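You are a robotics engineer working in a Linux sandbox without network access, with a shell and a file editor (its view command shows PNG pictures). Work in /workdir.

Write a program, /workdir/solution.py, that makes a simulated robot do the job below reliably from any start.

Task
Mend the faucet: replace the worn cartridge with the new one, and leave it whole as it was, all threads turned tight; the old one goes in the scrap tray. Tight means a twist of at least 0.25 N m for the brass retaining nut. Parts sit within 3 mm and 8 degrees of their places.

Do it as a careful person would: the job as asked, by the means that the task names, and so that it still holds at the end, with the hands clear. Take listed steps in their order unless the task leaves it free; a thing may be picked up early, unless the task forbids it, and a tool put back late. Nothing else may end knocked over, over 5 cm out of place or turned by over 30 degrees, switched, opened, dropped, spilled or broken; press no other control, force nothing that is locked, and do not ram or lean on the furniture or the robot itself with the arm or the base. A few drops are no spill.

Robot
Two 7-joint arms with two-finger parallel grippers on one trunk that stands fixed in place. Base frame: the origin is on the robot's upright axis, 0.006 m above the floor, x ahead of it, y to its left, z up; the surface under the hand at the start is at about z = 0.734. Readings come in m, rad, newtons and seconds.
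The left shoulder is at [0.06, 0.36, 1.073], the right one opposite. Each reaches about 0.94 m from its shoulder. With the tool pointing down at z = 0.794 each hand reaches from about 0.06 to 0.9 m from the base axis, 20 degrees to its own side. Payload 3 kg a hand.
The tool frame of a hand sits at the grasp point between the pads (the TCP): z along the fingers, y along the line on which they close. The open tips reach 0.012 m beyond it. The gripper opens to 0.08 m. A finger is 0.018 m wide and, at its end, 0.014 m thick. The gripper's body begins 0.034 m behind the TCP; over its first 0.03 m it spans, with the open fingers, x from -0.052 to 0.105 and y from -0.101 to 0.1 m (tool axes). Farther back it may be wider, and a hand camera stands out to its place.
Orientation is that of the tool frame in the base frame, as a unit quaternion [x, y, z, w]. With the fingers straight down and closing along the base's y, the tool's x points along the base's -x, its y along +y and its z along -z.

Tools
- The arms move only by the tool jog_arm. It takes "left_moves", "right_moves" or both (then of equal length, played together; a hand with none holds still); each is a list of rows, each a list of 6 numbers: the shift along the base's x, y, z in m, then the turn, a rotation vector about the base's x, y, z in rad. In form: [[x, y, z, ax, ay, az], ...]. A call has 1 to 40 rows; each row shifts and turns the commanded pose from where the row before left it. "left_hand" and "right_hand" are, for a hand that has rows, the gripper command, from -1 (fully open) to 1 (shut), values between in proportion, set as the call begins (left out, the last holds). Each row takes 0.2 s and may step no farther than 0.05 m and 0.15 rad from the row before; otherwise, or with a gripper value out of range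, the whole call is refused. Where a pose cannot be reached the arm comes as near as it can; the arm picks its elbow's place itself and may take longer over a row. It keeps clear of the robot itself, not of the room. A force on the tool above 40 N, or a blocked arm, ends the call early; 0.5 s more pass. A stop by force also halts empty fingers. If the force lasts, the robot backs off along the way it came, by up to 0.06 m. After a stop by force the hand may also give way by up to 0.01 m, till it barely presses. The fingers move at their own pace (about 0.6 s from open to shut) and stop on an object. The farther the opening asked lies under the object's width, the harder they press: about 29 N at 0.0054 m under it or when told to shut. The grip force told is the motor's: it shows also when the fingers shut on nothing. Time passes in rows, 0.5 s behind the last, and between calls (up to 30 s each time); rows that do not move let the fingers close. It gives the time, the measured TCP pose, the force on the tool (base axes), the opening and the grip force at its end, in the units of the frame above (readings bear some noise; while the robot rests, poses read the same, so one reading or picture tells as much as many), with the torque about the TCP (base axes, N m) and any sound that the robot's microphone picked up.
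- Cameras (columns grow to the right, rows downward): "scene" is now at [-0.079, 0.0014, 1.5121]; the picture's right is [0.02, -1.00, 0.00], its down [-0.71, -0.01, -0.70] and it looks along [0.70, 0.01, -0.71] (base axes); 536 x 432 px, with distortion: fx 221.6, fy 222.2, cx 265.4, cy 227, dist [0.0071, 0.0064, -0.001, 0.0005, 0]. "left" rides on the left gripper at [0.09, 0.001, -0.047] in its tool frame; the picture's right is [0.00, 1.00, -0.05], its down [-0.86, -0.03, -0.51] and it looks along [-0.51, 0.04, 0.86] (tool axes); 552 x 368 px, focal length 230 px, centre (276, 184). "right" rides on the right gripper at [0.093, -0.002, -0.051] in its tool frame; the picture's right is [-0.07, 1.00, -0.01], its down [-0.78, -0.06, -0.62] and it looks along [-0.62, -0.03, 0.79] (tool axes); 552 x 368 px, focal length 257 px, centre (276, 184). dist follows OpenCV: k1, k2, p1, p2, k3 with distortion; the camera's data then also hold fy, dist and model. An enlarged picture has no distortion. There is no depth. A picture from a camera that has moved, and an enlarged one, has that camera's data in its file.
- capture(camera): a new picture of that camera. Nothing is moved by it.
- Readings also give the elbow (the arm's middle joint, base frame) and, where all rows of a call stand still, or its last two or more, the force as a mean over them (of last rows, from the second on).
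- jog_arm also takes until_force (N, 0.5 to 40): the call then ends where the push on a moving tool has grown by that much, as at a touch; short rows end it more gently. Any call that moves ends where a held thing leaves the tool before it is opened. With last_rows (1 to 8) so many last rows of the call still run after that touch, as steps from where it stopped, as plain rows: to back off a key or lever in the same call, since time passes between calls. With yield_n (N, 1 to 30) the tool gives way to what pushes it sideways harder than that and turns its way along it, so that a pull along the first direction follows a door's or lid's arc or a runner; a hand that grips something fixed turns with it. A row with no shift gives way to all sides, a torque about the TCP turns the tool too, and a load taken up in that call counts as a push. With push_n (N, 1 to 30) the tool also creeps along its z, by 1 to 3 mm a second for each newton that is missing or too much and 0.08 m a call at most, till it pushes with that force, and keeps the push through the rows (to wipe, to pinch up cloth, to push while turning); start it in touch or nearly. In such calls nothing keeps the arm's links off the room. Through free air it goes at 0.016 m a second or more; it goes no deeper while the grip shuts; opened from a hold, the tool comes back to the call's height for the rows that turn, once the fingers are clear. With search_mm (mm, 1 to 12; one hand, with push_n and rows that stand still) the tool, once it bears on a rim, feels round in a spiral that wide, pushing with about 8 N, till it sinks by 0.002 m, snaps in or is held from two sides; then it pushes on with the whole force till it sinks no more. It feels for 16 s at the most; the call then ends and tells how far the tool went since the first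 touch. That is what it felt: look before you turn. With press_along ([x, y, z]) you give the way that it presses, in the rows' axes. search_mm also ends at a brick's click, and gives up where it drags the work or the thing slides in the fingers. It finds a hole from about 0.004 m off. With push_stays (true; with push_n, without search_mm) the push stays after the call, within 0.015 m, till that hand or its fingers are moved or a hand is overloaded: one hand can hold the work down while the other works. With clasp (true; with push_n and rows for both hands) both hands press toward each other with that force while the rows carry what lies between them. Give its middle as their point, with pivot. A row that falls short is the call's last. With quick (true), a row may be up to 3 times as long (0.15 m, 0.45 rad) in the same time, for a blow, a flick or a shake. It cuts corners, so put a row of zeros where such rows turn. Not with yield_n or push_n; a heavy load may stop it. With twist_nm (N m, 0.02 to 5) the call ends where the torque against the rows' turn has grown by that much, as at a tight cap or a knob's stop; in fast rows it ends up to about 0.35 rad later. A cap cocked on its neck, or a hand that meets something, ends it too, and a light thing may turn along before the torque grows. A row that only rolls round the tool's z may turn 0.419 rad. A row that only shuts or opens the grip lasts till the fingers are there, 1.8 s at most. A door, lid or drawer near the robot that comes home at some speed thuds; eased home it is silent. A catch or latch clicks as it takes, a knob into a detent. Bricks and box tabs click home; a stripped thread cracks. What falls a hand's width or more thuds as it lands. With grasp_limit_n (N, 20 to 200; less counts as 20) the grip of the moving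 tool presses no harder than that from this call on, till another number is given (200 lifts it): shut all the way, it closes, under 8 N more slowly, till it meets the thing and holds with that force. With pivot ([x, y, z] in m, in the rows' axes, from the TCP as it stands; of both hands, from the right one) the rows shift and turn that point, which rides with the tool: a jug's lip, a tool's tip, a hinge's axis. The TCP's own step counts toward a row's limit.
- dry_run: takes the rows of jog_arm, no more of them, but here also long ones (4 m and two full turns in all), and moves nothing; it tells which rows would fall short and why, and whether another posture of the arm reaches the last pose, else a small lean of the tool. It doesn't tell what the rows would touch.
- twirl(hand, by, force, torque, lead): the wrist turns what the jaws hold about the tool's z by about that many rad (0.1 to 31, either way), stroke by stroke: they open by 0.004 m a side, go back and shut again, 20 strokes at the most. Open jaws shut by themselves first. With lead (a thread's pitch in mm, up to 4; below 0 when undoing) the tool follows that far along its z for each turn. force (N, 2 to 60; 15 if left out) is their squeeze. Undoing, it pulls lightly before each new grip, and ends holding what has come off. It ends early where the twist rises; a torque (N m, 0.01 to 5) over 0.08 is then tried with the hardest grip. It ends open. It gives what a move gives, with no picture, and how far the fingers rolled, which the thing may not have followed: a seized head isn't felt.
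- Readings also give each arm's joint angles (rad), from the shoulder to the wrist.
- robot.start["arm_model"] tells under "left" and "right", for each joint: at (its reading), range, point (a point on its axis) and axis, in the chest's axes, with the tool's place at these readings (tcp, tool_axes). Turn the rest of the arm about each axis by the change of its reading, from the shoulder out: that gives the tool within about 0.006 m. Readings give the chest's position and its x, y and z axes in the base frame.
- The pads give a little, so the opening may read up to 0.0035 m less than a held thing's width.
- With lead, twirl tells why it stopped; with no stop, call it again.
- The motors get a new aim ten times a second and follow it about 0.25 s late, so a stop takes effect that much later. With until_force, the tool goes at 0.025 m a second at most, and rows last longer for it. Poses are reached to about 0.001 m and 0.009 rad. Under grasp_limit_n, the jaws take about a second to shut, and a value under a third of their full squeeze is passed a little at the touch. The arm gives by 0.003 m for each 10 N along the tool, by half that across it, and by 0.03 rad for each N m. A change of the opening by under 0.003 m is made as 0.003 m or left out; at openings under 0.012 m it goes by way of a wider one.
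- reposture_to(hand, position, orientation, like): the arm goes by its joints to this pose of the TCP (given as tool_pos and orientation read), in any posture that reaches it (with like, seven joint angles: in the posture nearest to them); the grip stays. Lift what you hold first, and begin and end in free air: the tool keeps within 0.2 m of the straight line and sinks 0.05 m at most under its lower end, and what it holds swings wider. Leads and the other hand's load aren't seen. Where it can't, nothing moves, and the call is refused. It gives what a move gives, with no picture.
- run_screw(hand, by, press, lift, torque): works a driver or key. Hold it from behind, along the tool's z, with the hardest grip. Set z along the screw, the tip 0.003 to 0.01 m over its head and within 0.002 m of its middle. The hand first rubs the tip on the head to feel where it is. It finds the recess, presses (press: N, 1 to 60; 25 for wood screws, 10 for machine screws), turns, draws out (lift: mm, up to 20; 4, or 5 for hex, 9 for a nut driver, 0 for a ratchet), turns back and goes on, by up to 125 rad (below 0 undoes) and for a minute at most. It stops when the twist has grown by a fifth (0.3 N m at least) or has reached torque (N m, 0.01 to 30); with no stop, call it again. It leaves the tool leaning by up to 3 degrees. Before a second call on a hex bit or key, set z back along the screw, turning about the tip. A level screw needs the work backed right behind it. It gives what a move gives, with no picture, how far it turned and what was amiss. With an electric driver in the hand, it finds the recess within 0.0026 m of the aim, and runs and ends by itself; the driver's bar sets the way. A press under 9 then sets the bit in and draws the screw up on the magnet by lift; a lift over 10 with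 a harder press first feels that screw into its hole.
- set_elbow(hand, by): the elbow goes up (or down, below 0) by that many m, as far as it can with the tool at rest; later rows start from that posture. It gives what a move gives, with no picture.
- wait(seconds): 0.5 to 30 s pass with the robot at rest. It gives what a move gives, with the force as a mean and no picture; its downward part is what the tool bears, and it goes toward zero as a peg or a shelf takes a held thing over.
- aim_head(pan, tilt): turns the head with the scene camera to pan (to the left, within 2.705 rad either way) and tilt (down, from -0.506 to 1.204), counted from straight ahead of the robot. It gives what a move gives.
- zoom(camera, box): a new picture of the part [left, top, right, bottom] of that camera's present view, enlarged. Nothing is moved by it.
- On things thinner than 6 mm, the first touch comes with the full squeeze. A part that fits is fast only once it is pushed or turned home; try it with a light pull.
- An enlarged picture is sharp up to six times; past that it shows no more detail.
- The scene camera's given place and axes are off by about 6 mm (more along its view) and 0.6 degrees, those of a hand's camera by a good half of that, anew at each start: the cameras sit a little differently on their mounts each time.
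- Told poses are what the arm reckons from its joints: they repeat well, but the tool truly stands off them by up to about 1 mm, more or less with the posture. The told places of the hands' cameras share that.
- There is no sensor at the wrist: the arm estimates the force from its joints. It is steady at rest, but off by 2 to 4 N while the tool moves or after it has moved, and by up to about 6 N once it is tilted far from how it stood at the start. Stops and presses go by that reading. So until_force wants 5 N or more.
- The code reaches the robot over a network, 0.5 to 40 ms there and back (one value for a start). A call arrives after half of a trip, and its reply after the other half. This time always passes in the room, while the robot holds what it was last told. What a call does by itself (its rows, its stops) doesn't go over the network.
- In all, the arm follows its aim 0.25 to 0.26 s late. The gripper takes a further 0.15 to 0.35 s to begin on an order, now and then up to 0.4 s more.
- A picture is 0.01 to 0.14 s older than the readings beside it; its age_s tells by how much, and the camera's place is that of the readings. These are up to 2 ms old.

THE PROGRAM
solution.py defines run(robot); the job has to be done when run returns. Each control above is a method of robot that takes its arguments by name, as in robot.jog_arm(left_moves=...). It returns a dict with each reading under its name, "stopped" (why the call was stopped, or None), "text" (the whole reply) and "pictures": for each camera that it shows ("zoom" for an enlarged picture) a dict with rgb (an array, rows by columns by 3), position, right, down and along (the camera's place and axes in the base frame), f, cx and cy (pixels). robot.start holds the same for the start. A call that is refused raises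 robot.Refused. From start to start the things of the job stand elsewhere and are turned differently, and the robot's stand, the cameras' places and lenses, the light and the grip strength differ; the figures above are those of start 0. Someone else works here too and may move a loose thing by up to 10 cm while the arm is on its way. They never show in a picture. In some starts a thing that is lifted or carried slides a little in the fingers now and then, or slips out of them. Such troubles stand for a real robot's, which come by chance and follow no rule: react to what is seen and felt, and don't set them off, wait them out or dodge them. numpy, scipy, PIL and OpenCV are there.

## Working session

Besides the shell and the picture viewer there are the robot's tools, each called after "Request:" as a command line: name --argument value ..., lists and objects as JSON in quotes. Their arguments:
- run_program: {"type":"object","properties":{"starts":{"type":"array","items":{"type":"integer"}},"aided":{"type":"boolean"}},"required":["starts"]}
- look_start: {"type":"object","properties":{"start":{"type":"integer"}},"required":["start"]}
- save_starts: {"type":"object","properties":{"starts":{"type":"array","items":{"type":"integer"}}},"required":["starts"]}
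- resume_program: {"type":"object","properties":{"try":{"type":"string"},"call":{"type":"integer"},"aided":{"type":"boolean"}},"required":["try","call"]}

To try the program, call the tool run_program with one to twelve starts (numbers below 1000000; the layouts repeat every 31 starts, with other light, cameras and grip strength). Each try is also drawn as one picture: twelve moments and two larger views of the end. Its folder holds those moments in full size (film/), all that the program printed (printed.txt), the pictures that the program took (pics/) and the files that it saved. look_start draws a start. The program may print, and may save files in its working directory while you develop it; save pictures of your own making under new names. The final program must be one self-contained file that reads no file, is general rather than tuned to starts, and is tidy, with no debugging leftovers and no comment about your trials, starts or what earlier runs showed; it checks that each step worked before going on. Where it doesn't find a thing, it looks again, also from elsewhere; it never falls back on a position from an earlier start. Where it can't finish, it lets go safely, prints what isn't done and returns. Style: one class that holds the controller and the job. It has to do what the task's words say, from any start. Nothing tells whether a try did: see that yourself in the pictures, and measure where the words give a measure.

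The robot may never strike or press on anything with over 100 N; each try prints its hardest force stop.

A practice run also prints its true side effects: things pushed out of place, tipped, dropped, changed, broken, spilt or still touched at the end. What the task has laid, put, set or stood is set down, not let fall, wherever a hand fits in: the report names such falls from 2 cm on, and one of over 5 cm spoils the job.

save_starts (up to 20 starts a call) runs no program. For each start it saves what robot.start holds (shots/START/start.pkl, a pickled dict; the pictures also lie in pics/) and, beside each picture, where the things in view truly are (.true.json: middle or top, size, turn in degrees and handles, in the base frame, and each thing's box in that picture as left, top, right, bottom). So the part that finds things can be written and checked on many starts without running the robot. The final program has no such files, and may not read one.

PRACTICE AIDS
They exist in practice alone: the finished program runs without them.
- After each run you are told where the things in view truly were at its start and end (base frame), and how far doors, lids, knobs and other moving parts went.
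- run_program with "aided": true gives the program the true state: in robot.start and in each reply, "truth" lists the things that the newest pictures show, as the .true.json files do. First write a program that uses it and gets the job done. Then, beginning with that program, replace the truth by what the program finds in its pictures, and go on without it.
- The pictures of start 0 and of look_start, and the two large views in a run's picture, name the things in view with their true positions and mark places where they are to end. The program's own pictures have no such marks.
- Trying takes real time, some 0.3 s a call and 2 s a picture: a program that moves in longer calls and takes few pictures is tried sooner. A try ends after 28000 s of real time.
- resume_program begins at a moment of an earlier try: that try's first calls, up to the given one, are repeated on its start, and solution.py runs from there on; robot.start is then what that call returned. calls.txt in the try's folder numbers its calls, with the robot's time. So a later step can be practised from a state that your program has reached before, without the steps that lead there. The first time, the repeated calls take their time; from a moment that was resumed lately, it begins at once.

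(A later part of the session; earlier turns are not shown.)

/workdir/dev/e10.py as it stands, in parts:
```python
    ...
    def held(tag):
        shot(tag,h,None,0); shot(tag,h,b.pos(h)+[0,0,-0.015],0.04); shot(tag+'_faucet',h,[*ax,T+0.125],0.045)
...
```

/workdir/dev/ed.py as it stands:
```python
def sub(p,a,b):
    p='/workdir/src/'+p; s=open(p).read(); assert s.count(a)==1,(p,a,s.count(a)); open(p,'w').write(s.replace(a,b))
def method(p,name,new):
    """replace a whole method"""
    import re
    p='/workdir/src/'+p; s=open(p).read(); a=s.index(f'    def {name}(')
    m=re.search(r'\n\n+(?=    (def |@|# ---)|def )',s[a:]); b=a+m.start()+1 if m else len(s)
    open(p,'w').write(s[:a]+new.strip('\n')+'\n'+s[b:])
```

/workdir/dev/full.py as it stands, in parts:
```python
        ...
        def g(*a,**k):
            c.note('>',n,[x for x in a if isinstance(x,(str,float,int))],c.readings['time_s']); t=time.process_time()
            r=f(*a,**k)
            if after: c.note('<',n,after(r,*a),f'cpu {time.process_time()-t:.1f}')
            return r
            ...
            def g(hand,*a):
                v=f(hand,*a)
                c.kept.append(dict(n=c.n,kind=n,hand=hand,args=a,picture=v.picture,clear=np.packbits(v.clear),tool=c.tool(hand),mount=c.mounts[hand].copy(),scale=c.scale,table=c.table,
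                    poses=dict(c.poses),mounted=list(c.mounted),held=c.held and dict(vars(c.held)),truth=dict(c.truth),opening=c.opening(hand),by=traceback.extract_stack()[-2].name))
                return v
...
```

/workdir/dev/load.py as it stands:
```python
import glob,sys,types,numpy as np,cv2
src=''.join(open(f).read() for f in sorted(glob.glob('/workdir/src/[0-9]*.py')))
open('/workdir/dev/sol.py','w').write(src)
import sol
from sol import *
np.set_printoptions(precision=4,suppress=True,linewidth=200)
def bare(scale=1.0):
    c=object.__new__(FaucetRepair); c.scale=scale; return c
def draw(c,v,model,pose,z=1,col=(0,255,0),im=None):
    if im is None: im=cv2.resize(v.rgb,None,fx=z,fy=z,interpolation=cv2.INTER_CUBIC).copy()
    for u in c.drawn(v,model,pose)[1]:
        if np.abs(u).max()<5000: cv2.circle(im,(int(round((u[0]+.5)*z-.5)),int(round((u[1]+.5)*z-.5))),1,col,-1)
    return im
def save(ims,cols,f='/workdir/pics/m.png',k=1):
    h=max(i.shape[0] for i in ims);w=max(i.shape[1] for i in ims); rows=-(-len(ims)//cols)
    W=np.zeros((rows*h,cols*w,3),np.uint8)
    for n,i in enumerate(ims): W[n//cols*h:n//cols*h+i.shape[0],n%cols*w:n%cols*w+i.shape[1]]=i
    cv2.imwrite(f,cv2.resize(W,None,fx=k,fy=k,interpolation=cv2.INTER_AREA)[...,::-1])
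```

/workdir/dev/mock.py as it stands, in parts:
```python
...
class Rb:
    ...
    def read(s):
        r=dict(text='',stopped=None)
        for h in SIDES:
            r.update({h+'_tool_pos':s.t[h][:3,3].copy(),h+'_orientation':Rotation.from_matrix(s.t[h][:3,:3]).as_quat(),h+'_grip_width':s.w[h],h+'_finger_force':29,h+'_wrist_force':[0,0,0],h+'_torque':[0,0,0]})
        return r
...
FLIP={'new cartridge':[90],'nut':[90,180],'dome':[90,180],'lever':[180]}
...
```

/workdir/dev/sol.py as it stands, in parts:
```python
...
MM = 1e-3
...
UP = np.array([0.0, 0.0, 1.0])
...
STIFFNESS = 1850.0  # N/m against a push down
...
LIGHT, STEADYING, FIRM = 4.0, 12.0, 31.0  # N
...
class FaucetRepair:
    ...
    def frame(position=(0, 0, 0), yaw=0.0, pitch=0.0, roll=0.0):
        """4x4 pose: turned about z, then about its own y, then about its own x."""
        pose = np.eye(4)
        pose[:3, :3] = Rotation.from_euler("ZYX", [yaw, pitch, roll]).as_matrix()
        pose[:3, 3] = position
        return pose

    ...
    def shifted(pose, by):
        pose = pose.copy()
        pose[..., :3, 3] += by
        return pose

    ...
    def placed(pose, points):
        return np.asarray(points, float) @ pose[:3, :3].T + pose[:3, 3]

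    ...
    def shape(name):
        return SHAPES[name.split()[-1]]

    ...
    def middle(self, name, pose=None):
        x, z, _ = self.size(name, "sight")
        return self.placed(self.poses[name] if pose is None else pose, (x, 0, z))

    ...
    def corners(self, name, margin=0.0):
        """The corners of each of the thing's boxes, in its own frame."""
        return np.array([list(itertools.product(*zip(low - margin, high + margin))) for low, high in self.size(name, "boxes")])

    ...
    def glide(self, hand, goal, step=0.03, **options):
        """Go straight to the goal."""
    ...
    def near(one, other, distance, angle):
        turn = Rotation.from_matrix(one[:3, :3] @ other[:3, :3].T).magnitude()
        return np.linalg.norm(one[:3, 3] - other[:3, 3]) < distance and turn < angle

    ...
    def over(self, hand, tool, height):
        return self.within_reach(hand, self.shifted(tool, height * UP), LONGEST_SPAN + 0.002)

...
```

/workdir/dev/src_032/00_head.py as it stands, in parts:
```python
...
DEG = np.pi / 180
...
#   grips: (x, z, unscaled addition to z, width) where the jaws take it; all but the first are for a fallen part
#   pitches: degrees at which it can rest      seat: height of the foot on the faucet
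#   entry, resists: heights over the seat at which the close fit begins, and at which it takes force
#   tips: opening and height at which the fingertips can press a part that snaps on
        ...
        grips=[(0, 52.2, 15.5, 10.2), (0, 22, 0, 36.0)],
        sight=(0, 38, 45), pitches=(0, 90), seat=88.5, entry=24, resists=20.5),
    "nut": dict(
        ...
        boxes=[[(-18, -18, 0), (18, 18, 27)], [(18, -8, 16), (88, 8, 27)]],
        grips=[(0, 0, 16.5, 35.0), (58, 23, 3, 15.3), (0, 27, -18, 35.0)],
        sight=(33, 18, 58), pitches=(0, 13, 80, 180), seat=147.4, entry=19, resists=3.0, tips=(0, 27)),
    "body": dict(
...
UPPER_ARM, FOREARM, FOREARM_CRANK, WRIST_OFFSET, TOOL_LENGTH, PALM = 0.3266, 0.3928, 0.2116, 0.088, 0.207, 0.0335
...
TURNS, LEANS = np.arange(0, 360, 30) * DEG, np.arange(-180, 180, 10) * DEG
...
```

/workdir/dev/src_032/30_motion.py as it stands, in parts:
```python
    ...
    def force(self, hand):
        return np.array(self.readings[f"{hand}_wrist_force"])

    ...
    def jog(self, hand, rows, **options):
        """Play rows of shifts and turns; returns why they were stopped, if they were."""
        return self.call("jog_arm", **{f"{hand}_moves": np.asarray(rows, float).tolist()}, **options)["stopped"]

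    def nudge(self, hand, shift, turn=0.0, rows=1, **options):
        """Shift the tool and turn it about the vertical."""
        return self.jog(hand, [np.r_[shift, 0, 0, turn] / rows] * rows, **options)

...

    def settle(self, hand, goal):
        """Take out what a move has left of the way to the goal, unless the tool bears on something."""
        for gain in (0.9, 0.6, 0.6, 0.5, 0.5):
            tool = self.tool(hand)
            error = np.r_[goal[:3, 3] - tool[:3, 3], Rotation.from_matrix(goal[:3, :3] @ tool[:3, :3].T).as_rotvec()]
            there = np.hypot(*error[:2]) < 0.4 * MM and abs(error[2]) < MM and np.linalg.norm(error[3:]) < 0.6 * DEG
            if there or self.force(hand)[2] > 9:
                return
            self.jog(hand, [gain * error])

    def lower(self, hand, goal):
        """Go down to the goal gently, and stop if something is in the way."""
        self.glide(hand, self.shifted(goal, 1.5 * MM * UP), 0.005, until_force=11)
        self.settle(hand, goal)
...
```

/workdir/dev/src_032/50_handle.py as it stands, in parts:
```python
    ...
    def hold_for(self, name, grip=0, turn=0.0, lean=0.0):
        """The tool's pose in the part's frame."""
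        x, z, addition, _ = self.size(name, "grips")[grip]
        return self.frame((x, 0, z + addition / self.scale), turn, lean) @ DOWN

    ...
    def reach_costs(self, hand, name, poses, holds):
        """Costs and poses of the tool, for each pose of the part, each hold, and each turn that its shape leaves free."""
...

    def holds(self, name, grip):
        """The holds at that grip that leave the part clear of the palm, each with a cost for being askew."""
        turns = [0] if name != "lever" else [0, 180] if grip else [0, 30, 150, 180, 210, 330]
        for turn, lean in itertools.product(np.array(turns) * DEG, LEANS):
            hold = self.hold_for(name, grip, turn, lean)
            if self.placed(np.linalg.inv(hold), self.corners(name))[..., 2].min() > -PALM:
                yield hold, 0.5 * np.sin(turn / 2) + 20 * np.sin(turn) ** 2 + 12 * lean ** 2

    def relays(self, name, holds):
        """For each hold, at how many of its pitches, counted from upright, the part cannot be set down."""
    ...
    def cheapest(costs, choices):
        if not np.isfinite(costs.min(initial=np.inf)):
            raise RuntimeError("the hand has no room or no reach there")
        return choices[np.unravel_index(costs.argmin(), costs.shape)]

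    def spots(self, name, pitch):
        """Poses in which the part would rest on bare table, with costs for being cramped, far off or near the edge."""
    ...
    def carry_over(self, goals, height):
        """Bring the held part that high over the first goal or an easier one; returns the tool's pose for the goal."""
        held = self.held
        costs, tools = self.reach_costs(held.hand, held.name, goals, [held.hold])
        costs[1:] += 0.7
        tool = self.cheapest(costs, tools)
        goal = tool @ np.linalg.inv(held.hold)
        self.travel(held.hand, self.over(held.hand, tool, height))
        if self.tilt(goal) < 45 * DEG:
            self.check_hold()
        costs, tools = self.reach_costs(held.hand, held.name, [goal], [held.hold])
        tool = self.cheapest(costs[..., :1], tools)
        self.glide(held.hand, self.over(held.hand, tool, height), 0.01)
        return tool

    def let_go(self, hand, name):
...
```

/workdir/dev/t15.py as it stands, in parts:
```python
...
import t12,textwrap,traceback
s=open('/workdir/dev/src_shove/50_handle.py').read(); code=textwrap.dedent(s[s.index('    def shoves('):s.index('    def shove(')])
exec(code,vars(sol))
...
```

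```bash
cd /workdir && cat dev/mock.py; cat dev/drop2.py; cat dev/ed.py
```

```text
import sys,pickle,copy,time; sys.path.insert(0,'/workdir/dev')
from load import *
from multiprocessing import Pool
W=pickle.load(open('/workdir/dev/worlds.pkl','rb'))
class Rb:
    class Refused(Exception): pass
    def __init__(s):
        s.t={h:FaucetRepair.frame((0.45,0.52*SIDES[h],1.16))@DOWN for h in SIDES}; s.w={h:0.08 for h in SIDES}; s.c=None; s.time=0; s.start=s.read(); s.span=0
    def read(s):
        r=dict(text='',stopped=None)
        for h in SIDES:
            r.update({h+'_tool_pos':s.t[h][:3,3].copy(),h+'_orientation':Rotation.from_matrix(s.t[h][:3,:3]).as_quat(),h+'_grip_width':s.w[h],h+'_finger_force':29,h+'_wrist_force':[0,0,0],h+'_torque':[0,0,0]})
        return r
    def wait(s,**k): return s.read()
    def jog_arm(s,**k):
        h='left' if 'left_moves' in k else 'right'
        assert 1<=len(k[h+'_moves'])<=40
        for row in np.array(k[h+'_moves']):
            assert np.linalg.norm(row[:3])<=0.05 and np.linalg.norm(row[3:])<=0.15,row
            t=s.t[h]; t0=s.c.posture(h,t[None]).turn[0]; t[:3,3]+=row[:3]; t[:3,:3]=Rotation.from_rotvec(row[3:]).as_matrix()@t[:3,:3]
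            a=s.c.posture(h,t[None]); s.span=max(s.span,a.span[0])
            if a.span[0]>0.719 or abs(a.turn[0])>2.89 or abs(a.turn[0]-t0)>1 or a.bend[0]>0.985: (s.c.out and s.c.out[-1][:5]=='LIMIT') or s.c.out.append(f'LIMIT {a.span[0]:.3f} {a.turn[0]:.2f} {a.bend[0]:.2f}')
        s.time+=0.5+0.2*len(k[h+'_moves'])
        if h+'_hand' in k: s.w[h]=0.04*(1-k[h+'_hand'])
        return s.read()
class M(FaucetRepair):
    def prepare(s): pass
    def raise_elbow(s,h): pass
    def locate(s,h,n):
        for _ in s.close_up(h,n): s.far=max(s.far,np.linalg.norm(s.tool(h)[:3,3]-s.middle(n)))
    def locate_faucet(s,h): s.locate(h,'body')
    def capture(s,*a): pass
    def find_tray(s,v): return True
    def check_hold(s): pass
    def check_seated(s,n,p=0): s.locate(s.working,n)
    def grip(s,h,n):
        s.robot.w[h]=float(s.width_at(n,s.tool(h))); s.readings.update(s.robot.read())
    def lift(s,h,n):
        s.out.append(f"{n.split()[0]}:{h[0]}{s.tilt(s.tool(h)@DOWN)/DEG:.0f}"); super().lift(h,n)
    def push(s,h,f,d):
        if s.held:
            n=s.held.name; s.nudge(h,-UP*(s.height_over_seat(n) if s.off_axis(s.poses[n])<0.01 else 0.004)); s.sounds=['snap']
        return True
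    def set_down(s,g,h):
        if len(g)==1: s.out.append(f'->{g[0][0,3]:.2f},{g[0][1,3]:.2f}')
        super().set_down(g,h)
    def unscrew(s):
        h=s.nearest_hand(s.middle('nut')); s.locate(h,'nut')
        for k,st in enumerate(s.strokes(h,1)):
            s.turn_nut(h,st,8*DEG)
            if k: s.out.append(f'stroke {st/DEG:.0f}'); return s.lift(h,'nut')
    def tighten(s): pass
    def install(s,n):
        if s.flip and n not in s.flipped and n in FLIP:
            s.flipped.add(n); g=s.flip; p=g.choice(FLIP[n]); r=s.rests(n,[p]); r=r[g.integers(len(r))]
            s.poses[n]=s.shifted(r,[*s.middle(n)[:2],s.table]); s.out.append(f'[{p}]')
        super().install(n)
    def scrap(s,n):
        super().scrap(n)
        if s.flip: s.out=[]
FLIP={'new cartridge':[90],'nut':[90,180],'dome':[90,180],'lever':[180]}
def one(arg):
    L,seed=arg; r=Rb(); c=M(r); r.c=c; c.out=[]; c.far=0; c.working=None
    for k,v in copy.deepcopy(W[L]).items(): setattr(c,k,v)
    c.flip=seed>=10 and np.random.default_rng(seed*100+L); c.flipped=set()
    if 0<seed<10:
        g=np.random.default_rng(seed*100+L)
        for _ in range(100):
            what=['new cartridge','tray'][seed%2]; a=g.uniform(0,7); d=g.uniform(0.05,0.1)*np.array([np.cos(a),np.sin(a),0])
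            p=c.shifted(c.tray[0] if what=='tray' else c.poses[what],d)
            if c.distance(p[:3,3],c.obstacles([what]),flat=True)>(0.08 if what=='tray' else 0.03): break
        if what=='tray': c.tray=(p,c.tray[1])
        else: c.poses[what]=p
        c.out.append(f'{what[:4]}@{p[0,3]:.2f},{p[1,3]:.2f}')
    sol.print=lambda x:c.out.append(x) if x not in c.out else None
    t=time.process_time(); c.run()
    return f"{L}/{seed} "+' '.join(c.out).replace('The faucet is mended.','OK')[:330]+f" t{r.time:.0f} cpu{time.process_time()-t:.0f} span{r.span:.3f} far{c.far:.2f}"
if __name__=='__main__':
    seeds=[int(a) for a in sys.argv[1].split(',')]; Ls=[int(a) for a in sys.argv[2:]] or range(16)
    for o in Pool(2).imap(one,[(L,s) for s in seeds for L in Ls]): print(o)


def tweak(c):
    """dev: opens the jaws at a random row of some carries, as a stand-in for a slip"""
    import random
    rnd=random.Random(); og=c.jog; st=dict(todo=None); c.drops={}
    ol=c.lift
    def lift(h,n):
        st['todo']=None; r=ol(h,n)
        if c.drops.get(n): st['todo']=rnd.uniform(0.08,0.2)
        return r
    c.lift=lift
    def jog(h,rows,**o):
        rows=np.asarray(rows,float)
        if c.held and st['todo'] is not None and not o:
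            d=np.cumsum(np.linalg.norm(rows[:,:2],axis=1))
            if d[-1]>st['todo']:
                k=int(np.searchsorted(d,st['todo']))+1; st['todo']=None; n=c.held.name; c.drops[n]-=1
                og(h,rows[:k]); c.note('!! DROP',n,pose_s(c,c.poses[n]),'height',round(c.poses[n][2,3]-c.table,3),'off',round(float(c.off_axis(c.poses[n])),3))
                w=c.held.width; c.lose(n); og(h,[rows[k-1]*[1,1,0,0,0,0]*0.6]*3,**{h+'_hand':float(1-(w+0.012)/0.04)}); c.set_jaws(h,0)
                raise RuntimeError(f'the {n} DROP')
            st['todo']-=d[-1]
        return og(h,rows,**o)
    c.jog=jog
    osr=c.search
    def search(n):
        try: return osr(n)
        except RuntimeError: c.note('!! TRUTH',n,[(v['centre'],v['yaw'],v['tilt'],v['foot_top_z']) for k,v in c.truth.items() if n in k]); raise
    c.search=search
    olb=c.lay_back
    def lay_back(h): c.note('!! DROP lay_back',c.n); olb(h)
    c.lay_back=lay_back
def job(c):
    import random
    trace(c); tweak(c)
    if c.robot.start['time_s']>1:
        c.robot.start['right_joint angles']=[0.094, -0.391, 0.143, 2.267, 0.058, 1.264, 0.211]; c.table=0.741
        c.recover(); print(c.readings['text']); return
    if c.robot.start['pictures']['scene']['rgb'].sum()%2:
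        c.drops={'dome':1,'nut':1}; return c.run()
    ok=c.attempt(c.prepare)
    for k in range(3):
        c.drops={'lever':1}
        ok=ok and c.attempt(partial(c.take_off,'lever')) and c.attempt(partial(c.install,'lever')); print('lever round',ok)
    c.attempt(c.recover); c.attempt(c.withdraw)
def sub(p,a,b):
    p='/workdir/src/'+p; s=open(p).read(); assert s.count(a)==1,(p,a,s.count(a)); open(p,'w').write(s.replace(a,b))
def method(p,name,new):
    """replace a whole method"""
    import re
    p='/workdir/src/'+p; s=open(p).read(); a=s.index(f'    def {name}(')
    m=re.search(r'\n\n+(?=    (def |@|# ---)|def )',s[a:]); b=a+m.start()+1 if m else len(s)
    open(p,'w').write(s[:a]+new.strip('\n')+'\n'+s[b:])
```

```bash
cd /workdir && cat dev/wrap.py dev/full.py; cat sm.sh lg.sh; ./lg.sh 032_start163 | tail -60
```

```text
import pickle, traceback, time
def wrapped_run(robot, job):
    """dev: logs every call to log.txt, keeps pictures and truth, pads the output"""
    np.set_printoptions(precision=4,suppress=True,linewidth=220)
    c=FaucetRepair(robot); c.truth={}; c.kept=[]; c.n=0; log=open('log.txt','w'); c.logf=log
    def note(*a): print(*a,file=log,flush=True)
    c.note=note
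    for t in robot.start.get('truth') or []:
        if 'centre' in t: c.truth[t['name']]=t
    class R:
        Refused=robot.Refused; start=robot.start
        def __getattr__(s,control):
            def f(**k):
                c.n+=1
                r=getattr(robot,control)(**k)
                for t in r.get('truth') or []:
                    if 'centre' in t: c.truth[t['name']]=t
                h=k.get('hand') or k.get('camera') or ('left' if 'left_moves' in k else 'right' if 'right_moves' in k else c.working or 'left')
                if 'time_s' in r:
                    rows=k.get(h+'_moves'); o={a:b for a,b in k.items() if not a.endswith('_moves')}
                    extra=[l for l in r['text'].split('\n') if l and not l.startswith(('left_','right_','chest','head ','time_s'))]
                    note(f"  #{c.n} {r['time_s']} {control} {h[0]}",(len(rows),np.round(np.sum(rows,0)*[1e3,1e3,1e3,57.3,57.3,57.3],1).tolist()) if rows else '',o or '','->',r[h+'_tool_pos'],'F',r[h+'_wrist_force'],'M',r[h+'_torque'],'w',r[h+'_grip_width'],r[h+'_finger_force'],'q7',r[h+'_joint angles'][6],extra or '')
                else: note(f"  #{c.n} {control}",k)
                return r
            return f
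    c.robot=R()
    try: job(c)
    except BaseException: note(traceback.format_exc()); print('CRASH',traceback.format_exc()[-600:])
    note('cpu',time.process_time())
    pickle.dump((c.truth,c.kept),open('kept.pkl','wb'))
    print('\n'*3000)

def pose_s(c,p):
    e=Rotation.from_matrix(p[:3,:3]).as_euler('ZYX',degrees=True)
    return f"{np.round(p[:3,3]*1e3,1).tolist()} ypr {np.round(e,1).tolist()}"
TN={'lever':'faucet lever','dome':'dome cover','nut':'retaining nut'}
def trace(c):
    import builtins, warnings; warnings.simplefilter('ignore')
    globals()['print']=lambda *a,**k:(builtins.print(*a,**k), 'file' in k or not str(a[0]).strip() or c.note('!!',*a))
    def wrap(n,after=None):
        f=getattr(c,n)
        def g(*a,**k):
            c.note('>',n,[x for x in a if isinstance(x,(str,float,int))],c.readings['time_s']); t=time.process_time()
            r=f(*a,**k)
            if after: c.note('<',n,after(r,*a),f'cpu {time.process_time()-t:.1f}')
            return r
        setattr(c,n,g)
    def tr(name):
        t=[v for k,v in c.truth.items() if name in k]
        return (t[0]['centre'],t[0]['yaw'],t[0]['tilt'],t[0]['foot_top_z']) if t else ''
    for n in 'take_off scrap install withdraw recover take set_aside set_down put_on press_home unscrew tighten draw_tight'.split(): wrap(n)
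    wrap('locate',lambda r,h,n:(n,pose_s(c,c.poses[n]),'over seat',round(c.height_over_seat(n)*1e3,1),round(float(c.off_axis(c.poses[n]))*1e3,1),tr(n)))
    wrap('search',lambda r,n:(n,pose_s(c,c.poses[n]),tr(n)))
    wrap('locate_faucet',lambda r,h:(pose_s(c,c.poses['faucet']),tr('kitchen')))
    wrap('locate_tray',lambda r,h:(pose_s(c,c.tray[0]),c.tray[1],tr('scrap')))
    wrap('check_hold',lambda r:(c.held.name,pose_s(c,np.linalg.inv(c.held.hold@DOWN))))
    wrap('lift',lambda r,h,n:(n,pose_s(c,np.linalg.inv(c.held.hold@DOWN)),c.held.width))
    wrap('push',lambda r,h,*a:(r,c.strain*1e3,c.force(h),c.sounds,c.held and round(c.height_over_seat(c.held.name)*1e3,1),c.held and round((c.poses[c.held.name][2,3]-c.table)*1e3,1)))
    wrap('read_table',lambda r,v:(r,{k:pose_s(c,c.poses[k]) for k in ('faucet','leaflet','new cartridge') if k in c.poses},c.tray and (pose_s(c,c.tray[0]),c.tray[1])))
    wrap('adjust',lambda r,s:({h:np.round(np.array(m)*1e3,2).tolist() for h,m in r.items()},{h:np.round(m*1e3,1).tolist() for h,m in c.mounts.items()},c.scale,pose_s(c,c.poses['faucet'])))
    of=c.fit
    def fit(*a,**k):
        r=of(*a,**k); c.note('    fit',round(r[1],2),pose_s(c,r[0])); return r
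    c.fit=fit
    for n in ('zoom','capture'):
        def mk(n,f):
            def g(hand,*a):
                v=f(hand,*a)
                c.kept.append(dict(n=c.n,kind=n,hand=hand,args=a,picture=v.picture,clear=np.packbits(v.clear),tool=c.tool(hand),mount=c.mounts[hand].copy(),scale=c.scale,table=c.table,
                    poses=dict(c.poses),mounted=list(c.mounted),held=c.held and dict(vars(c.held)),truth=dict(c.truth),opening=c.opening(hand),by=traceback.extract_stack()[-2].name))
                return v
            return g
        setattr(c,n,mk(n,getattr(c,n)))
def job(c):
    trace(c); tweak(c); c.run()
def tweak(c): pass
def run(robot): wrapped_run(robot,job)
#!/bin/sh
# one-glance summary of all starts of a run
cd /workdir; for d in $(ls -d runs/$1_start* | sort -t t -k3 -n); do r=$(basename $d); echo "== $r $(grep -v '^$' $d/printed.txt | uniq | sed 's/Trouble: the//; s/The faucet is mended./OK/' | tr '\n' ' ' | cut -c1-400)"
./lg.sh $r | awk '/^> (install|take_off|scrap)/{w=$2 $3} /it sank|felt for|gave up|drags/{print "   search_mm", w, $1} /left the tool/{print "   SLIP", w, $1,$3,$4,$5,$6} /!! (DROP|TRUTH)/{print "  ", substr($0,1,170)} /press_home/{print "   press_home", w} /^< search/{print "  ", substr($0,1,170)} /above 40|blocked|force on the tool|crack|thud/{print "  ", w, substr($0,1,120)}'; done
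#!/bin/sh
# summary of a run's log: fits are folded into the result lines
python - "$@" <<'PY'
import sys,re
fits=[]
for l in open(f'/workdir/runs/{sys.argv[1]}/log.txt'):
    l=l.rstrip()
    if l.startswith('  #'):
        if 'stopped' in l or 'heard' in l or 'reach' in l: print('   ',l.split()[0],l.split()[1],re.findall(r"(stopped[^;']*|heard[^']*|[^']*reach[^']*)",l))
        continue
    if l.startswith('    fit'): fits.append(l.split()[1]); continue
    if l.startswith('>') and l.split()[1] in ('locate','locate_faucet','check_hold','lift','push','adjust','read_table','locate_tray','take','set_down','put_on'): continue
    l=re.sub(r'np.float64\(([^)]*)\)',r'\1',l).replace('array','').replace("'",'').replace(', ',',')
    print(re.sub(' +',' ',l)[:330 if 'adjust' in l or 'read_t' in l else 190],' '.join(fits)); fits=[]
PY
< push (True,([-0.22,-0.04,-7.2 ]),([-6. ,-4.1,13.3]),[],None,None) cpu 0.0 
    #396 594.4 ['stopped in row 27 (right hand): the torque grew by the amount asked']
> draw_tight [right] 594.4 
< push (True,([-1.12, 0. ,-7. ]),([-3.4,-1.3,13.7]),[],None,None) cpu 0.0 
< locate (nut,[674.8,-99.3,829.7] ypr [12.8,0.0,0.0],over seat,0.4,0.2,([0.675,-0.1,0.845],58.0,0,[0.829,0.862])) cpu 1.0 0.66 0.67
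> install [dome] 610.4 
< locate (dome,[732.5,-335.9,731.9] ypr [0.0,0.0,0.0],over seat,-95.8,243.6,([0.733,-0.336,0.752],-130.0,0,[0.732,0.772])) cpu 0.5 0.73 0.73
< lift (dome,[0.3,0.1,-33.2] ypr [-60.1,-0.1,0.2],0.0524) cpu 0.0 
< locate_faucet ([674.7,-99.4,732.7] ypr [115.4,0.0,0.0],([0.662,-0.077,0.789],-100.0,0,[0.732,0.847])) cpu 1.1 0.52 0.61
< check_hold (dome,[-0.3,-0.0,-33.4] ypr [-60.1,-0.2,0.3]) cpu 0.2 0.59 0.65
< push (True,([-0.2 , 0.12,-3.2 ]),([-1.3,-0.7, 7.2]),[],1.0,96.3) cpu 0.0 
    #466 660.9 ['heard: snap']
< push (True,([-0.47,-0.6 ,-8.4 ]),([-6.7,-2.2,17.4]),[snap],-1.1,94.3) cpu 0.0 
< locate (dome,[674.6,-99.3,827.7] ypr [-0.0,0.0,0.0],over seat,-0.3,0.2,([0.675,-0.1,0.848],-106.0,0,[0.828,0.868])) cpu 0.4 0.57 0.57
> install [lever] 669.2 
< locate (lever,[492.7,-83.3,731.7] ypr [60.3,0.0,0.0],over seat,-143.0,182.8,([0.511,-0.054,0.745],-155.0,0,[0.732,0.758])) cpu 1.2 0.65 0.65
< lift (lever,[-0.2,0.3,-16.1] ypr [0.0,-0.1,0.5],0.0338) cpu 0.0 
    #489 686.2 ['stopped in row 3 (right hand): the held thing left the tool']
!! Trouble: the lever slipped out of the fingers. 
> recover [] 686.2 
> install [lever] 688.2 
> search [lever] 688.2 
< search (lever,[468.6,-43.6,758.2] ypr [11.1,0.0,180.0],([0.503,-0.036,0.745],-133.0,179,[0.731,0.758])) cpu 30.6 0.65 0.71 0.71 0.35 0.71
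< locate (lever,[469.2,-43.8,758.4] ypr [12.6,0.0,180.0],over seat,-116.3,212.9,([0.503,-0.036,0.745],-133.0,179,[0.731,0.758])) cpu 0.9 0.63 0.63
< lift (lever,[-2.8,0.3,7.3] ypr [179.9,20.1,179.8],0.0342) cpu 0.0 
> set_aside [] 758.7 
< push (True,([ 0.38, 0.54,-2.9 ]),([-3.2, 0.9, 6.3]),[],-116.4,25.6) cpu 0.0 
< locate (lever,[492.1,-83.6,758.1] ypr [59.3,0.0,180.0],over seat,-116.6,183.3,([0.509,-0.053,0.745],-86.0,179,[0.731,0.758])) cpu 0.8 0.74 0.74
< lift (lever,[-5.7,-0.2,5.2] ypr [-179.3,49.9,-179.3],0.0338) cpu 0.0 
> set_aside [] 791.2 
    #543 796.6 ['stopped in row 20 (left hand): the held thing left the tool']
!! Trouble: the lever slipped out of the fingers. 
> recover [] 796.6 
> install [lever] 798.5 
> search [lever] 798.5 
!! Trouble: the lever was not found. 0.33 0.19 0.25 0.19 0.21 0.31 0.14 0.16 0.19 0.14 0.18 0.2 0.28 0.18 0.21 0.17 0.22 0.26 0.17 0.17 0.24 0.17 0.24
> recover [] 1026.3 
> install [lever] 1034.7 
> search [lever] 1034.7 
!! Trouble: the lever was not found. 0.27 0.16 0.23 0.21 0.26 0.24 0.16 0.27 0.26 0.19 0.25 0.25 0.12 0.19 0.18 0.2 0.3 0.17 0.18 0.17 0.18 0.27 0.19 0.1 0.15 0.11 0.35
> recover [] 1272.9 
> install [lever] 1281.5 
> search [lever] 1281.5 
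!! Trouble: the lever was not found. 0.25 0.2 0.24 0.16 0.22 0.42 0.14 0.22 0.29 0.22 0.27 0.26 0.07 0.1 0.07 0.1 0.38 0.33 0.37 0.2 0.35 0.34 0.17 0.12 0.15 0.11 0.15
> recover [] 1516.2 
> install [lever] 1523.4 
> search [lever] 1523.4 
!! Trouble: the lever was not found. 0.33 0.23 0.26 0.19 0.22 0.34 0.14 0.17 0.16 0.15 0.18 0.21 0.22 0.22 0.12 0.27 0.27 0.17 0.23 0.15 0.19 0.26 0.16 0.18 0.23 0.2 0.24
> recover [] 1752.5 
> install [lever] 1760.5 
> search [lever] 1760.5 
!! Trouble: the lever was not found. 0.26 0.19 0.28 0.23 0.3 0.24 0.18 0.26 0.26 0.19 0.2 0.24 0.06 0.12 0.08 0.11 0.3 0.17 0.17 0.14 0.2 0.26 0.19 0.12 0.15 0.11 0.24
> recover [] 2001.0 
> install [lever] 2009.4 
> search [lever] 2009.4 
!! Trouble: the lever was not found. 0.25 0.19 0.21 0.16 0.17 0.45 0.13 0.2 0.26 0.18 0.19 0.22 0.09 0.25 0.12 0.24 0.39 0.26 0.26 0.21 0.3 0.34 0.16 0.19 0.27 0.19 0.22
> recover [] 2257.0 
> withdraw [] 2265.9 
!! Not done: fit the lever. 
cpu 1341.338593726 
```

```bash
cd /workdir && cat > /tmp/e.py <<'EOF'
import sys; sys.path.insert(0,'/workdir/dev')
from ed import *
sub('00_head.py','''#   pitches: degrees at which it can rest      seat: height of the foot on the faucet
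''','''#   ways: for each grip, the degrees by which the jaws may be turned round z, and the least by which they lean
#   attitudes: pitch, or pitch and roll, in degrees, at which it can rest      seat: height of the foot on the faucet
''')
sub('00_head.py','''(0, 27, -18, 35.0)],
        sight=(33, 18, 58), pitches=(0, 13, 80, 180), seat''','''(0, 27, -18, 35.0), (0, 0, 0, 35.0)],
        ways=[((0, 30, 150, 180, 210, 330), 0), ((0, 180), 0), ((0, 180), 0), ((90, 270), 95)],
        sight=(33, 18, 58), attitudes=(0, 13, 80, 180, (7, 90), (7, -90)),
        seat''')
method('50_handle.py','holds','''
    def holds(self, name, grip):
        """The holds at that grip that leave the part clear of the palm, each with a cost for being askew."""
        turns, least = self.shape(name)["ways"][grip] if "ways" in self.shape(name) else ([0], 0)
        for turn, lean in itertools.product(np.array(turns) * DEG, LEANS[np.abs(LEANS) >= least * DEG]):
            hold = self.hold_for(name, grip, turn, lean)
            if self.placed(np.linalg.inv(hold), self.corners(name))[..., 2].min() > -PALM:
                yield hold, 0.5 * np.sin(turn / 2) + 20 * np.sin(turn) ** 2 + 12 * lean ** 2
''')
method('40_find.py','rests','''
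    def rests(self, name, attitudes=None):
        """The ways in which the part can lie on a level surface, with its middle over the origin."""
        poses = []
        for attitude in attitudes or self.shape(name)["attitudes"]:
            period = 360 if name == "lever" or attitude % 180 else 360 / self.shape(name).get("corners", 360)
            for yaw in np.arange(0, period, 7.5):
                pose = self.frame((0, 0, 0), *np.r_[yaw, attitude] * DEG)
                foot = [*self.middle(name, pose)[:2], self.placed(pose, self.corners(name))[..., 2].min()]
                poses.append(self.shifted(pose, -np.array(foot)))
        return poses
''')
sub('50_handle.py','''        costs, tools = self.reach_costs(held.hand, held.name, [goal], [held.hold])
        tool = self.cheapest(costs[..., :1], tools)
        self.glide(held.hand, self.over(held.hand, tool, height), 0.01)
        return tool
''','''        costs, tools = self.reach_costs(held.hand, held.name, [goal], [held.hold])
        tool = goal @ held.hold if self.near(goal @ held.hold, tool, 0.015, 6 * DEG) else self.cheapest(costs[..., :1], tools)
        self.glide(held.hand, self.over(held.hand, tool, height), 0.01)
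        return tool
''')
EOF
python /tmp/e.py
sed -i 's/pitches=(/attitudes=(/' src/00_head.py
grep -n "pitch" src/50_handle.py src/60_job.py; ./lg.sh 032_start159 | grep -n -B6 -A3 "fell short"
```

```text
src/50_handle.py:36:        """For each hold, at how many of its pitches, counted from upright, the part cannot be set down."""
src/50_handle.py:37:        rests = np.array([self.rests(name, [pitch])[0] for pitch in self.shape(name)["pitches"]])
src/50_handle.py:57:    def spots(self, name, pitch):
src/50_handle.py:67:        rests = self.rests(name, [pitch])[::8]
src/50_handle.py:171:        for pitch in self.shape(held.name)["pitches"]:
src/50_handle.py:172:            costs, spots = self.spots(held.name, pitch)
47-!! Trouble: the new cartridge slipped out of the fingers. 
48-> recover [] 451.1 
49-> install [new cartridge] 453.0 
50-> search [new cartridge] 453.0 
51-< search (new cartridge,[578.8,-217.0,768.1] ypr [-152.5,90.0,0.0],([0.594,-0.246,0.788],-55.0,0,[0.751,0.825])) cpu 13.0 0.53 0.59 0.65 0.3 0.65
52-< locate (new cartridge,[579.2,-216.9,768.2] ypr [-151.6,90.0,0.0],over seat,-63.2,221.6,([0.594,-0.246,0.788],-55.0,0,[0.751,0.825])) cpu 0.9 0.58 0.63
53:!! Trouble: the left hand fell short of its goal. 
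54-> recover [] 501.9 
55-> install [new cartridge] 503.8 
56-> set_aside [] 503.8 
```

```bash
cd /workdir && grep -n -B22 "fell short" runs/032_start159/log.txt | cut -c1-260 | tail -24
```

```text
455-    fit 0.65 [578.4, -217.0, 767.6] ypr [-152.5, 88.3, -0.4]
456-< search ('new cartridge', '[578.8, -217.0, 768.1] ypr [-152.5, 90.0, 0.0]', ([0.594, -0.246, 0.788], -55.0, 0, [0.751, 0.825])) cpu 13.0
457-> locate ['left', 'new cartridge'] 468.9
458-  #300 478.8 jog_arm r (14, [-24.1, -290.2, 315.4, 0.0, -0.2, -111.2])  -> [0.4504, -0.5192, 1.1676] F [-0.8, 1.7, -2.2] M [-0.04, -0.1, -0.1] w 0.0 27.6 q7 -0.393 ["right joints allow a turn about the tool's z of: [3.491, -4.189]"]
459-  #301 479.8 wait r  {'seconds': 0.5} -> [0.4504, -0.519, 1.1672] F [-0.7, 1.7, -1.9] M [-0.12, 0.05, -0.09] w 0.0 28.1 q7 -0.394 
460-  #302 484.9 jog_arm l (22, [63.0, -809.2, -308.7, -5.5, -9.5, -43.8])  -> [0.5128, -0.2903, 0.8584] F [-0.2, 0.4, 0.8] M [-0.16, -0.01, 0.0] w 0.0257 0.1 q7 0.286 ["left joints allow a turn about the tool's z of: [4.189, -2.094]"]
461-  #303 485.9 wait l  {'seconds': 0.5} -> [0.5137, -0.2899, 0.8585] F [-0.1, 0.2, 0.6] M [-0.1, 0.0, 0.01] w 0.0257 0.0 q7 0.284 
462-  #304 zoom {'camera': 'left', 'box': [234, 28, 488, 197]}
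463-  #305 487.3 jog_arm l (4, [90.1, 93.7, -2.8, 0.1, -0.2, 0.1])  -> [0.603, -0.1969, 0.8554] F [3.1, -0.6, -1.6] M [-0.1, 0.22, 0.08] w 0.0257 0.1 q7 0.112 ["left joints allow a turn about the tool's z of: [4.014, -2.269]"]
464-  #306 488.4 wait l  {'seconds': 0.5} -> [0.6038, -0.1961, 0.8559] F [2.9, -1.2, -1.2] M [0.01, 0.19, 0.02] w 0.0257 0.0 q7 0.113 
465-  #307 zoom {'camera': 'left', 'box': [27, 25, 287, 198]}
466-    fit 0.58 [579.2, -216.9, 768.2] ypr [-151.6, 90.0, 0.0]
467-    fit 0.63 [578.9, -217.4, 767.7] ypr [-152.4, 88.2, 0.0]
468-< locate ('new cartridge', '[579.2, -216.9, 768.2] ypr [-151.6, 90.0, 0.0]', 'over seat', np.float64(-63.2), 221.6, ([0.594, -0.246, 0.788], -55.0, 0, [0.751, 0.825])) cpu 0.9
469-  #308 493.0 jog_arm l (16, [-82.0, -51.9, -22.7, 39.8, -9.2, -103.1])  -> [0.5218, -0.2475, 0.8336] F [2.6, 0.1, -1.6] M [0.02, 0.19, 0.12] w 0.0257 0.0 q7 -1.323 ["left joints allow a turn about the tool's z of: [2.443, -3.84]"]
470-  #309 494.0 wait l  {'seconds': 0.5} -> [0.522, -0.2474, 0.8337] F [2.5, -0.2, -1.6] M [0.05, 0.17, 0.13] w 0.0257 0.1 q7 -1.319 
471-  #310 494.9 jog_arm l (2, [0.0, 0.0, 0.0, 0.0, 0.0, 0.0]) {'left_hand': 0.3568976489404093} -> [0.522, -0.2474, 0.8337] F [2.5, -0.2, -1.5] M [0.05, 0.16, 0.13] w 0.0257 0.0 q7 -1.319 ["left joints allow a turn about the tool's z of: [2.443, -3.84]"]
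472-  #311 498.1 jog_arm l (13, [-0.2, -0.6, -64.0, -0.5, 0.2, 0.3]) {'until_force': 11} -> [0.5225, -0.2484, 0.7738] F [0.7, -1.5, 4.8] M [0.15, 0.06, 0.06] w 0.0257 0.1 q7 -1.276 ["left joints allow a turn about the tool's z of: [2.443, -3.84]"]
473-  #312 499.0 jog_arm l (1, [-0.6, 0.4, -5.0, 0.8, 0.3, -0.3])  -> [0.5229, -0.2489, 0.7736] F [-1.1, 1.9, 13.6] M [-0.12, -0.08, 0.1] w 0.0254 0.0 q7 -1.293 ["left joints allow a turn about the tool's z of: [2.443, -3.665]"]
474-  #313 500.4 jog_arm l (2, [0.0, 0.0, 0.0, 0.0, 0.0, 0.0]) {'left_hand': 1.0} -> [0.5234, -0.2503, 0.7738] F [0.6, -2.6, 12.2] M [0.06, -0.15, 0.02] w 0.009 37.3 q7 -1.293 ["left joints allow a turn about the tool's z of: [2.443, -3.665]"]
475-> lift ['left', 'new cartridge'] 500.4
476-  #314 501.9 jog_arm l (5, [0.0, 0.0, 40.0, 0.0, 0.0, 0.0])  -> [0.5221, -0.2474, 0.8048] F [-0.8, -1.3, -1.6] M [0.13, -0.14, -0.04] w 0.009 37.1 q7 -1.312 ["left joints allow a turn about the tool's z of: [2.443, -3.84]"]
477:!! Trouble: the left hand fell short of its goal.
```

```bash
cd /workdir && cat > /tmp/e.py <<'EOF'
import sys; sys.path.insert(0,'/workdir/dev')
from ed import *
method('30_motion.py','settle','''
    def settle(self, hand, goal):
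        """Take out what a move has left of the way to the goal; ease off if the tool bears on something."""
        for gain in (0.9, 0.6, 0.6, 0.5, 0.5):
            tool, borne = self.tool(hand), self.force(hand)[2]
            error = np.r_[goal[:3, 3] - tool[:3, 3], Rotation.from_matrix(goal[:3, :3] @ tool[:3, :3].T).as_rotvec()]
            if np.hypot(*error[:2]) < 0.4 * MM and abs(error[2]) < MM and np.linalg.norm(error[3:]) < 0.6 * DEG:
                return
            if borne > 9:
                self.nudge(hand, (borne - LIGHT) / STIFFNESS * UP)
                return
            self.jog(hand, [gain * error])
''')
sub('50_handle.py','at how many of its pitches,','in how many of its attitudes,')
sub('50_handle.py','[pitch])[0] for pitch in self.shape(name)["pitches"]','[attitude])[0] for attitude in self.shape(name)["attitudes"]')
sub('50_handle.py','def spots(self, name, pitch)','def spots(self, name, attitude)')
sub('50_handle.py','self.rests(name, [pitch])[::8]','self.rests(name, [attitude])[::8]')
sub('50_handle.py','for pitch in self.shape(held.name)["pitches"]','for attitude in self.shape(held.name)["attitudes"]')
sub('50_handle.py','self.spots(held.name, pitch)','self.spots(held.name, attitude)')
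s=open('/workdir/dev/mock.py').read()
s=s.replace("p=g.choice(FLIP[n])","p=FLIP[n][g.integers(len(FLIP[n]))]").replace("'lever':[180]}","'lever':[180,(7,90),(7,-90)]}\nimport os\nif os.environ.get('SIDE'): FLIP={'lever':[(7,90),(7,-90)]}")
open('/workdir/dev/mock.py','w').write(s)
EOF
python /tmp/e.py; cat dev/load.py; ./mk.sh; SIDE=1 OMP_NUM_THREADS=1 python dev/mock.py 11
```

```text
import glob,sys,types,numpy as np,cv2
src=''.join(open(f).read() for f in sorted(glob.glob('/workdir/src/[0-9]*.py')))
open('/workdir/dev/sol.py','w').write(src)
import sol
from sol import *
np.set_printoptions(precision=4,suppress=True,linewidth=200)
def bare(scale=1.0):
    c=object.__new__(FaucetRepair); c.scale=scale; return c
def draw(c,v,model,pose,z=1,col=(0,255,0),im=None):
    if im is None: im=cv2.resize(v.rgb,None,fx=z,fy=z,interpolation=cv2.INTER_CUBIC).copy()
    for u in c.drawn(v,model,pose)[1]:
        if np.abs(u).max()<5000: cv2.circle(im,(int(round((u[0]+.5)*z-.5)),int(round((u[1]+.5)*z-.5))),1,col,-1)
    return im
def save(ims,cols,f='/workdir/pics/m.png',k=1):
    h=max(i.shape[0] for i in ims);w=max(i.shape[1] for i in ims); rows=-(-len(ims)//cols)
    W=np.zeros((rows*h,cols*w,3),np.uint8)
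    for n,i in enumerate(ims): W[n//cols*h:n//cols*h+i.shape[0],n%cols*w:n%cols*w+i.shape[1]]=i
    cv2.imwrite(f,cv2.resize(W,None,fx=k,fy=k,interpolation=cv2.INTER_AREA)[...,::-1])
1431 solution.py
0/11 new:r0 nut:r0 dome:r0 [(7, 90)] lever:r12 ->0.48,-0.18 lever:r12 ->0.48,-0.18 lever:r12 ->0.48,-0.18 lever:r12 ->0.48,-0.18 Trouble: no hand can bring the lever to its place. lever:r12 ->0.48,-0.21 lever:l31 ->0.49,-0.17 lever:r50 ->0.49,-0.19 lever:l0 OK t410 cpu7 span0.688 far0.17
1/11 new:l0 nut:r0 dome:l0 [(7, 90)] lever:l12 ->0.65,0.18 lever:l12 ->0.65,0.18 lever:l12 ->0.65,0.18 lever:l12 ->0.65,0.18 Trouble: no hand can bring the lever to its place. lever:l12 ->0.65,0.18 lever:l12 ->0.65,0.18 lever:l12 ->0.65,0.18 lever:l12 ->0.65,0.18 lever:l12 ->0.65,0.18 lever:l12 ->0.65,0.18 lever:l12 ->0.65,0.18 lever t934 cpu22 span0.698 far0.33
2/11 new:r0 nut:r0 dome:r0 [(7, 90)] lever:l31 ->0.54,-0.09 lever:l12 ->0.54,-0.09 lever:l12 ->0.54,-0.09 lever:l12 ->0.54,-0.09 Trouble: no hand can bring the lever to its place. lever:l12 ->0.51,-0.05 lever:l31 ->0.50,-0.03 lever:l60 ->0.50,-0.03 lever:l60 ->0.50,-0.03 lever:l60 ->0.50,-0.03 lever:l60 ->0.50,-0.03 lever:l60 ->0.50, t909 cpu23 span0.692 far0.17
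3/11 new:r0 nut:r0 dome:r0 [(7, 90)] lever:r12 ->0.51,0.02 lever:r12 ->0.51,0.02 lever:r12 ->0.51,0.02 lever:r12 ->0.51,0.02 Trouble: no hand can bring the lever to its place. lever:r12 ->0.51,0.02 lever:r12 ->0.51,0.02 lever:r12 ->0.51,0.02 lever:r12 ->0.51,0.02 lever:r12 ->0.51,0.02 lever:r12 ->0.51,0.02 lever:r12 ->0.51,0.02 lever t833 cpu21 span0.699 far0.16
4/11 new:r0 nut:l0 dome:r0 [(7, -90)] lever:r12 ->0.70,-0.29 lever:r12 ->0.70,-0.29 lever:r12 ->0.70,-0.29 lever:r12 ->0.70,-0.29 Trouble: no hand can bring the lever to its place. lever:r12 ->0.70,-0.29 lever:r12 ->0.70,-0.29 lever:r12 ->0.70,-0.29 lever:r12 ->0.70,-0.29 lever:r12 ->0.70,-0.29 lever:r12 ->0.70,-0.29 lever:r12 ->0.70 t880 cpu21 span0.654 far0.17
5/11 new:l0 nut:l0 dome:l0 [(7, -90)] lever:l12 ->0.84,0.29 lever:l12 ->0.84,0.29 lever:l12 ->0.84,0.29 lever:l12 ->0.84,0.29 Trouble: no hand can bring the lever to its place. lever:l12 ->0.84,0.29 lever:l12 ->0.84,0.29 lever:l12 ->0.84,0.29 lever:l12 ->0.84,0.29 lever:l12 ->0.84,0.29 lever:l12 ->0.84,0.29 lever:l12 ->0.84,0.29 leve t840 cpu21 span0.703 far0.17
6/11 new:r0 nut:l0 dome:r0 [(7, 90)] lever:r12 ->0.48,-0.15 lever:r12 ->0.48,-0.15 lever:r12 ->0.48,-0.15 lever:r12 ->0.48,-0.15 Trouble: no hand can bring the lever to its place. lever:r12 ->0.48,-0.18 lever:l31 ->0.46,-0.14 lever:r50 ->0.52,-0.19 lever:r0 OK t415 cpu8 span0.695 far0.17
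7/11 new:l10 nut:l0 dome:l0 [(7, -90)] Trouble: the hand has no room or no reach there. Not done: fit the lever. t272 cpu5 span0.699 far0.17
8/11 new:r0 nut:r0 dome:r0 [(7, -90)] Trouble: the hand has no room or no reach there. lever:l12 ->0.48,-0.18 lever:r31 ->0.48,-0.08 lever:r60 ->0.48,-0.08 lever:r60 ->0.48,-0.08 Trouble: no hand can bring the lever to its place. lever:r60 ->0.48,-0.08 lever:r60 ->0.48,-0.08 lever:r60 ->0.48,-0.08 lever:r60 ->0.48,-0.08 lever:r60 ->0 t521 cpu12 span0.700 far0.17
9/11 new:r0 nut:r0 dome:r0 [(7, -90)] lever:r12 ->0.54,0.18 lever:r12 ->0.54,0.18 lever:r12 ->0.54,0.18 lever:r12 ->0.54,0.18 Trouble: no hand can bring the lever to its place. lever:r12 ->0.54,0.18 lever:r12 ->0.54,0.18 lever:r12 ->0.54,0.18 lever:r12 ->0.54,0.18 lever:r12 ->0.51,0.16 lever:r31 ->0.52,0.11 lever:l40 ->0.53,0.31 leve t485 cpu10 span0.687 far0.17
10/11 new:l0 nut:l0 dome:l0 [(7, -90)] lever:l12 ->0.71,0.35 lever:l12 ->0.71,0.35 lever:l12 ->0.71,0.35 lever:l12 ->0.71,0.35 Trouble: no hand can bring the lever to its place. lever:l12 ->0.71,0.35 lever:l12 ->0.71,0.35 lever:l12 ->0.71,0.35 lever:l12 ->0.71,0.35 lever:l31 ->0.64,0.34 lever:l60 ->0.64,0.34 lever:l60 ->0.64,0.34 leve t1005 cpu22 span0.697 far0.17
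11/11 new:l0 nut:l0 dome:l0 [(7, -90)] Trouble: the hand has no room or no reach there. Not done: fit the lever. t302 cpu6 span0.708 far0.17
12/11 new:l20 nut:r0 dome:r0 [(7, 90)] lever:r12 ->0.57,-0.49 lever:r12 ->0.84,-0.38 lever:r12 ->0.84,-0.38 lever:r12 ->0.84,-0.38 Trouble: no hand can bring the lever to its place. lever:r12 ->0.84,-0.38 lever:r12 ->0.84,-0.38 lever:r12 ->0.84,-0.38 lever:r12 ->0.84,-0.38 lever:r12 ->0.84,-0.38 lever:r12 ->0.84,-0.38 lever:r12 ->0.84 t1034 cpu21 span0.702 far0.17
13/11 new:l0 nut:l0 dome:l0 [(7, -90)] Trouble: the hand has no room or no reach there. Not done: fit the lever. t270 cpu4 span0.697 far0.17
14/11 new:r0 nut:r0 dome:r0 [(7, 90)] lever:r12 ->0.48,-0.21 lever:r12 ->0.48,-0.21 lever:r12 ->0.48,-0.21 lever:r12 ->0.48,-0.21 Trouble: no hand can bring the lever to its place. lever:r12 ->0.48,-0.21 lever:r12 ->0.48,-0.21 lever:r12 ->0.48,-0.21 lever:r12 ->0.48,-0.21 lever:l31 ->0.49,-0.20 lever:l60 ->0.49,-0.20 lever:l60 ->0.49, t907 cpu23 span0.694 far0.17
15/11 new:l0 nut:l0 dome:l0 [(7, 90)] Trouble: the hand has no room or no reach there. Not done: fit the lever. t274 cpu5 span0.709 far0.17
```

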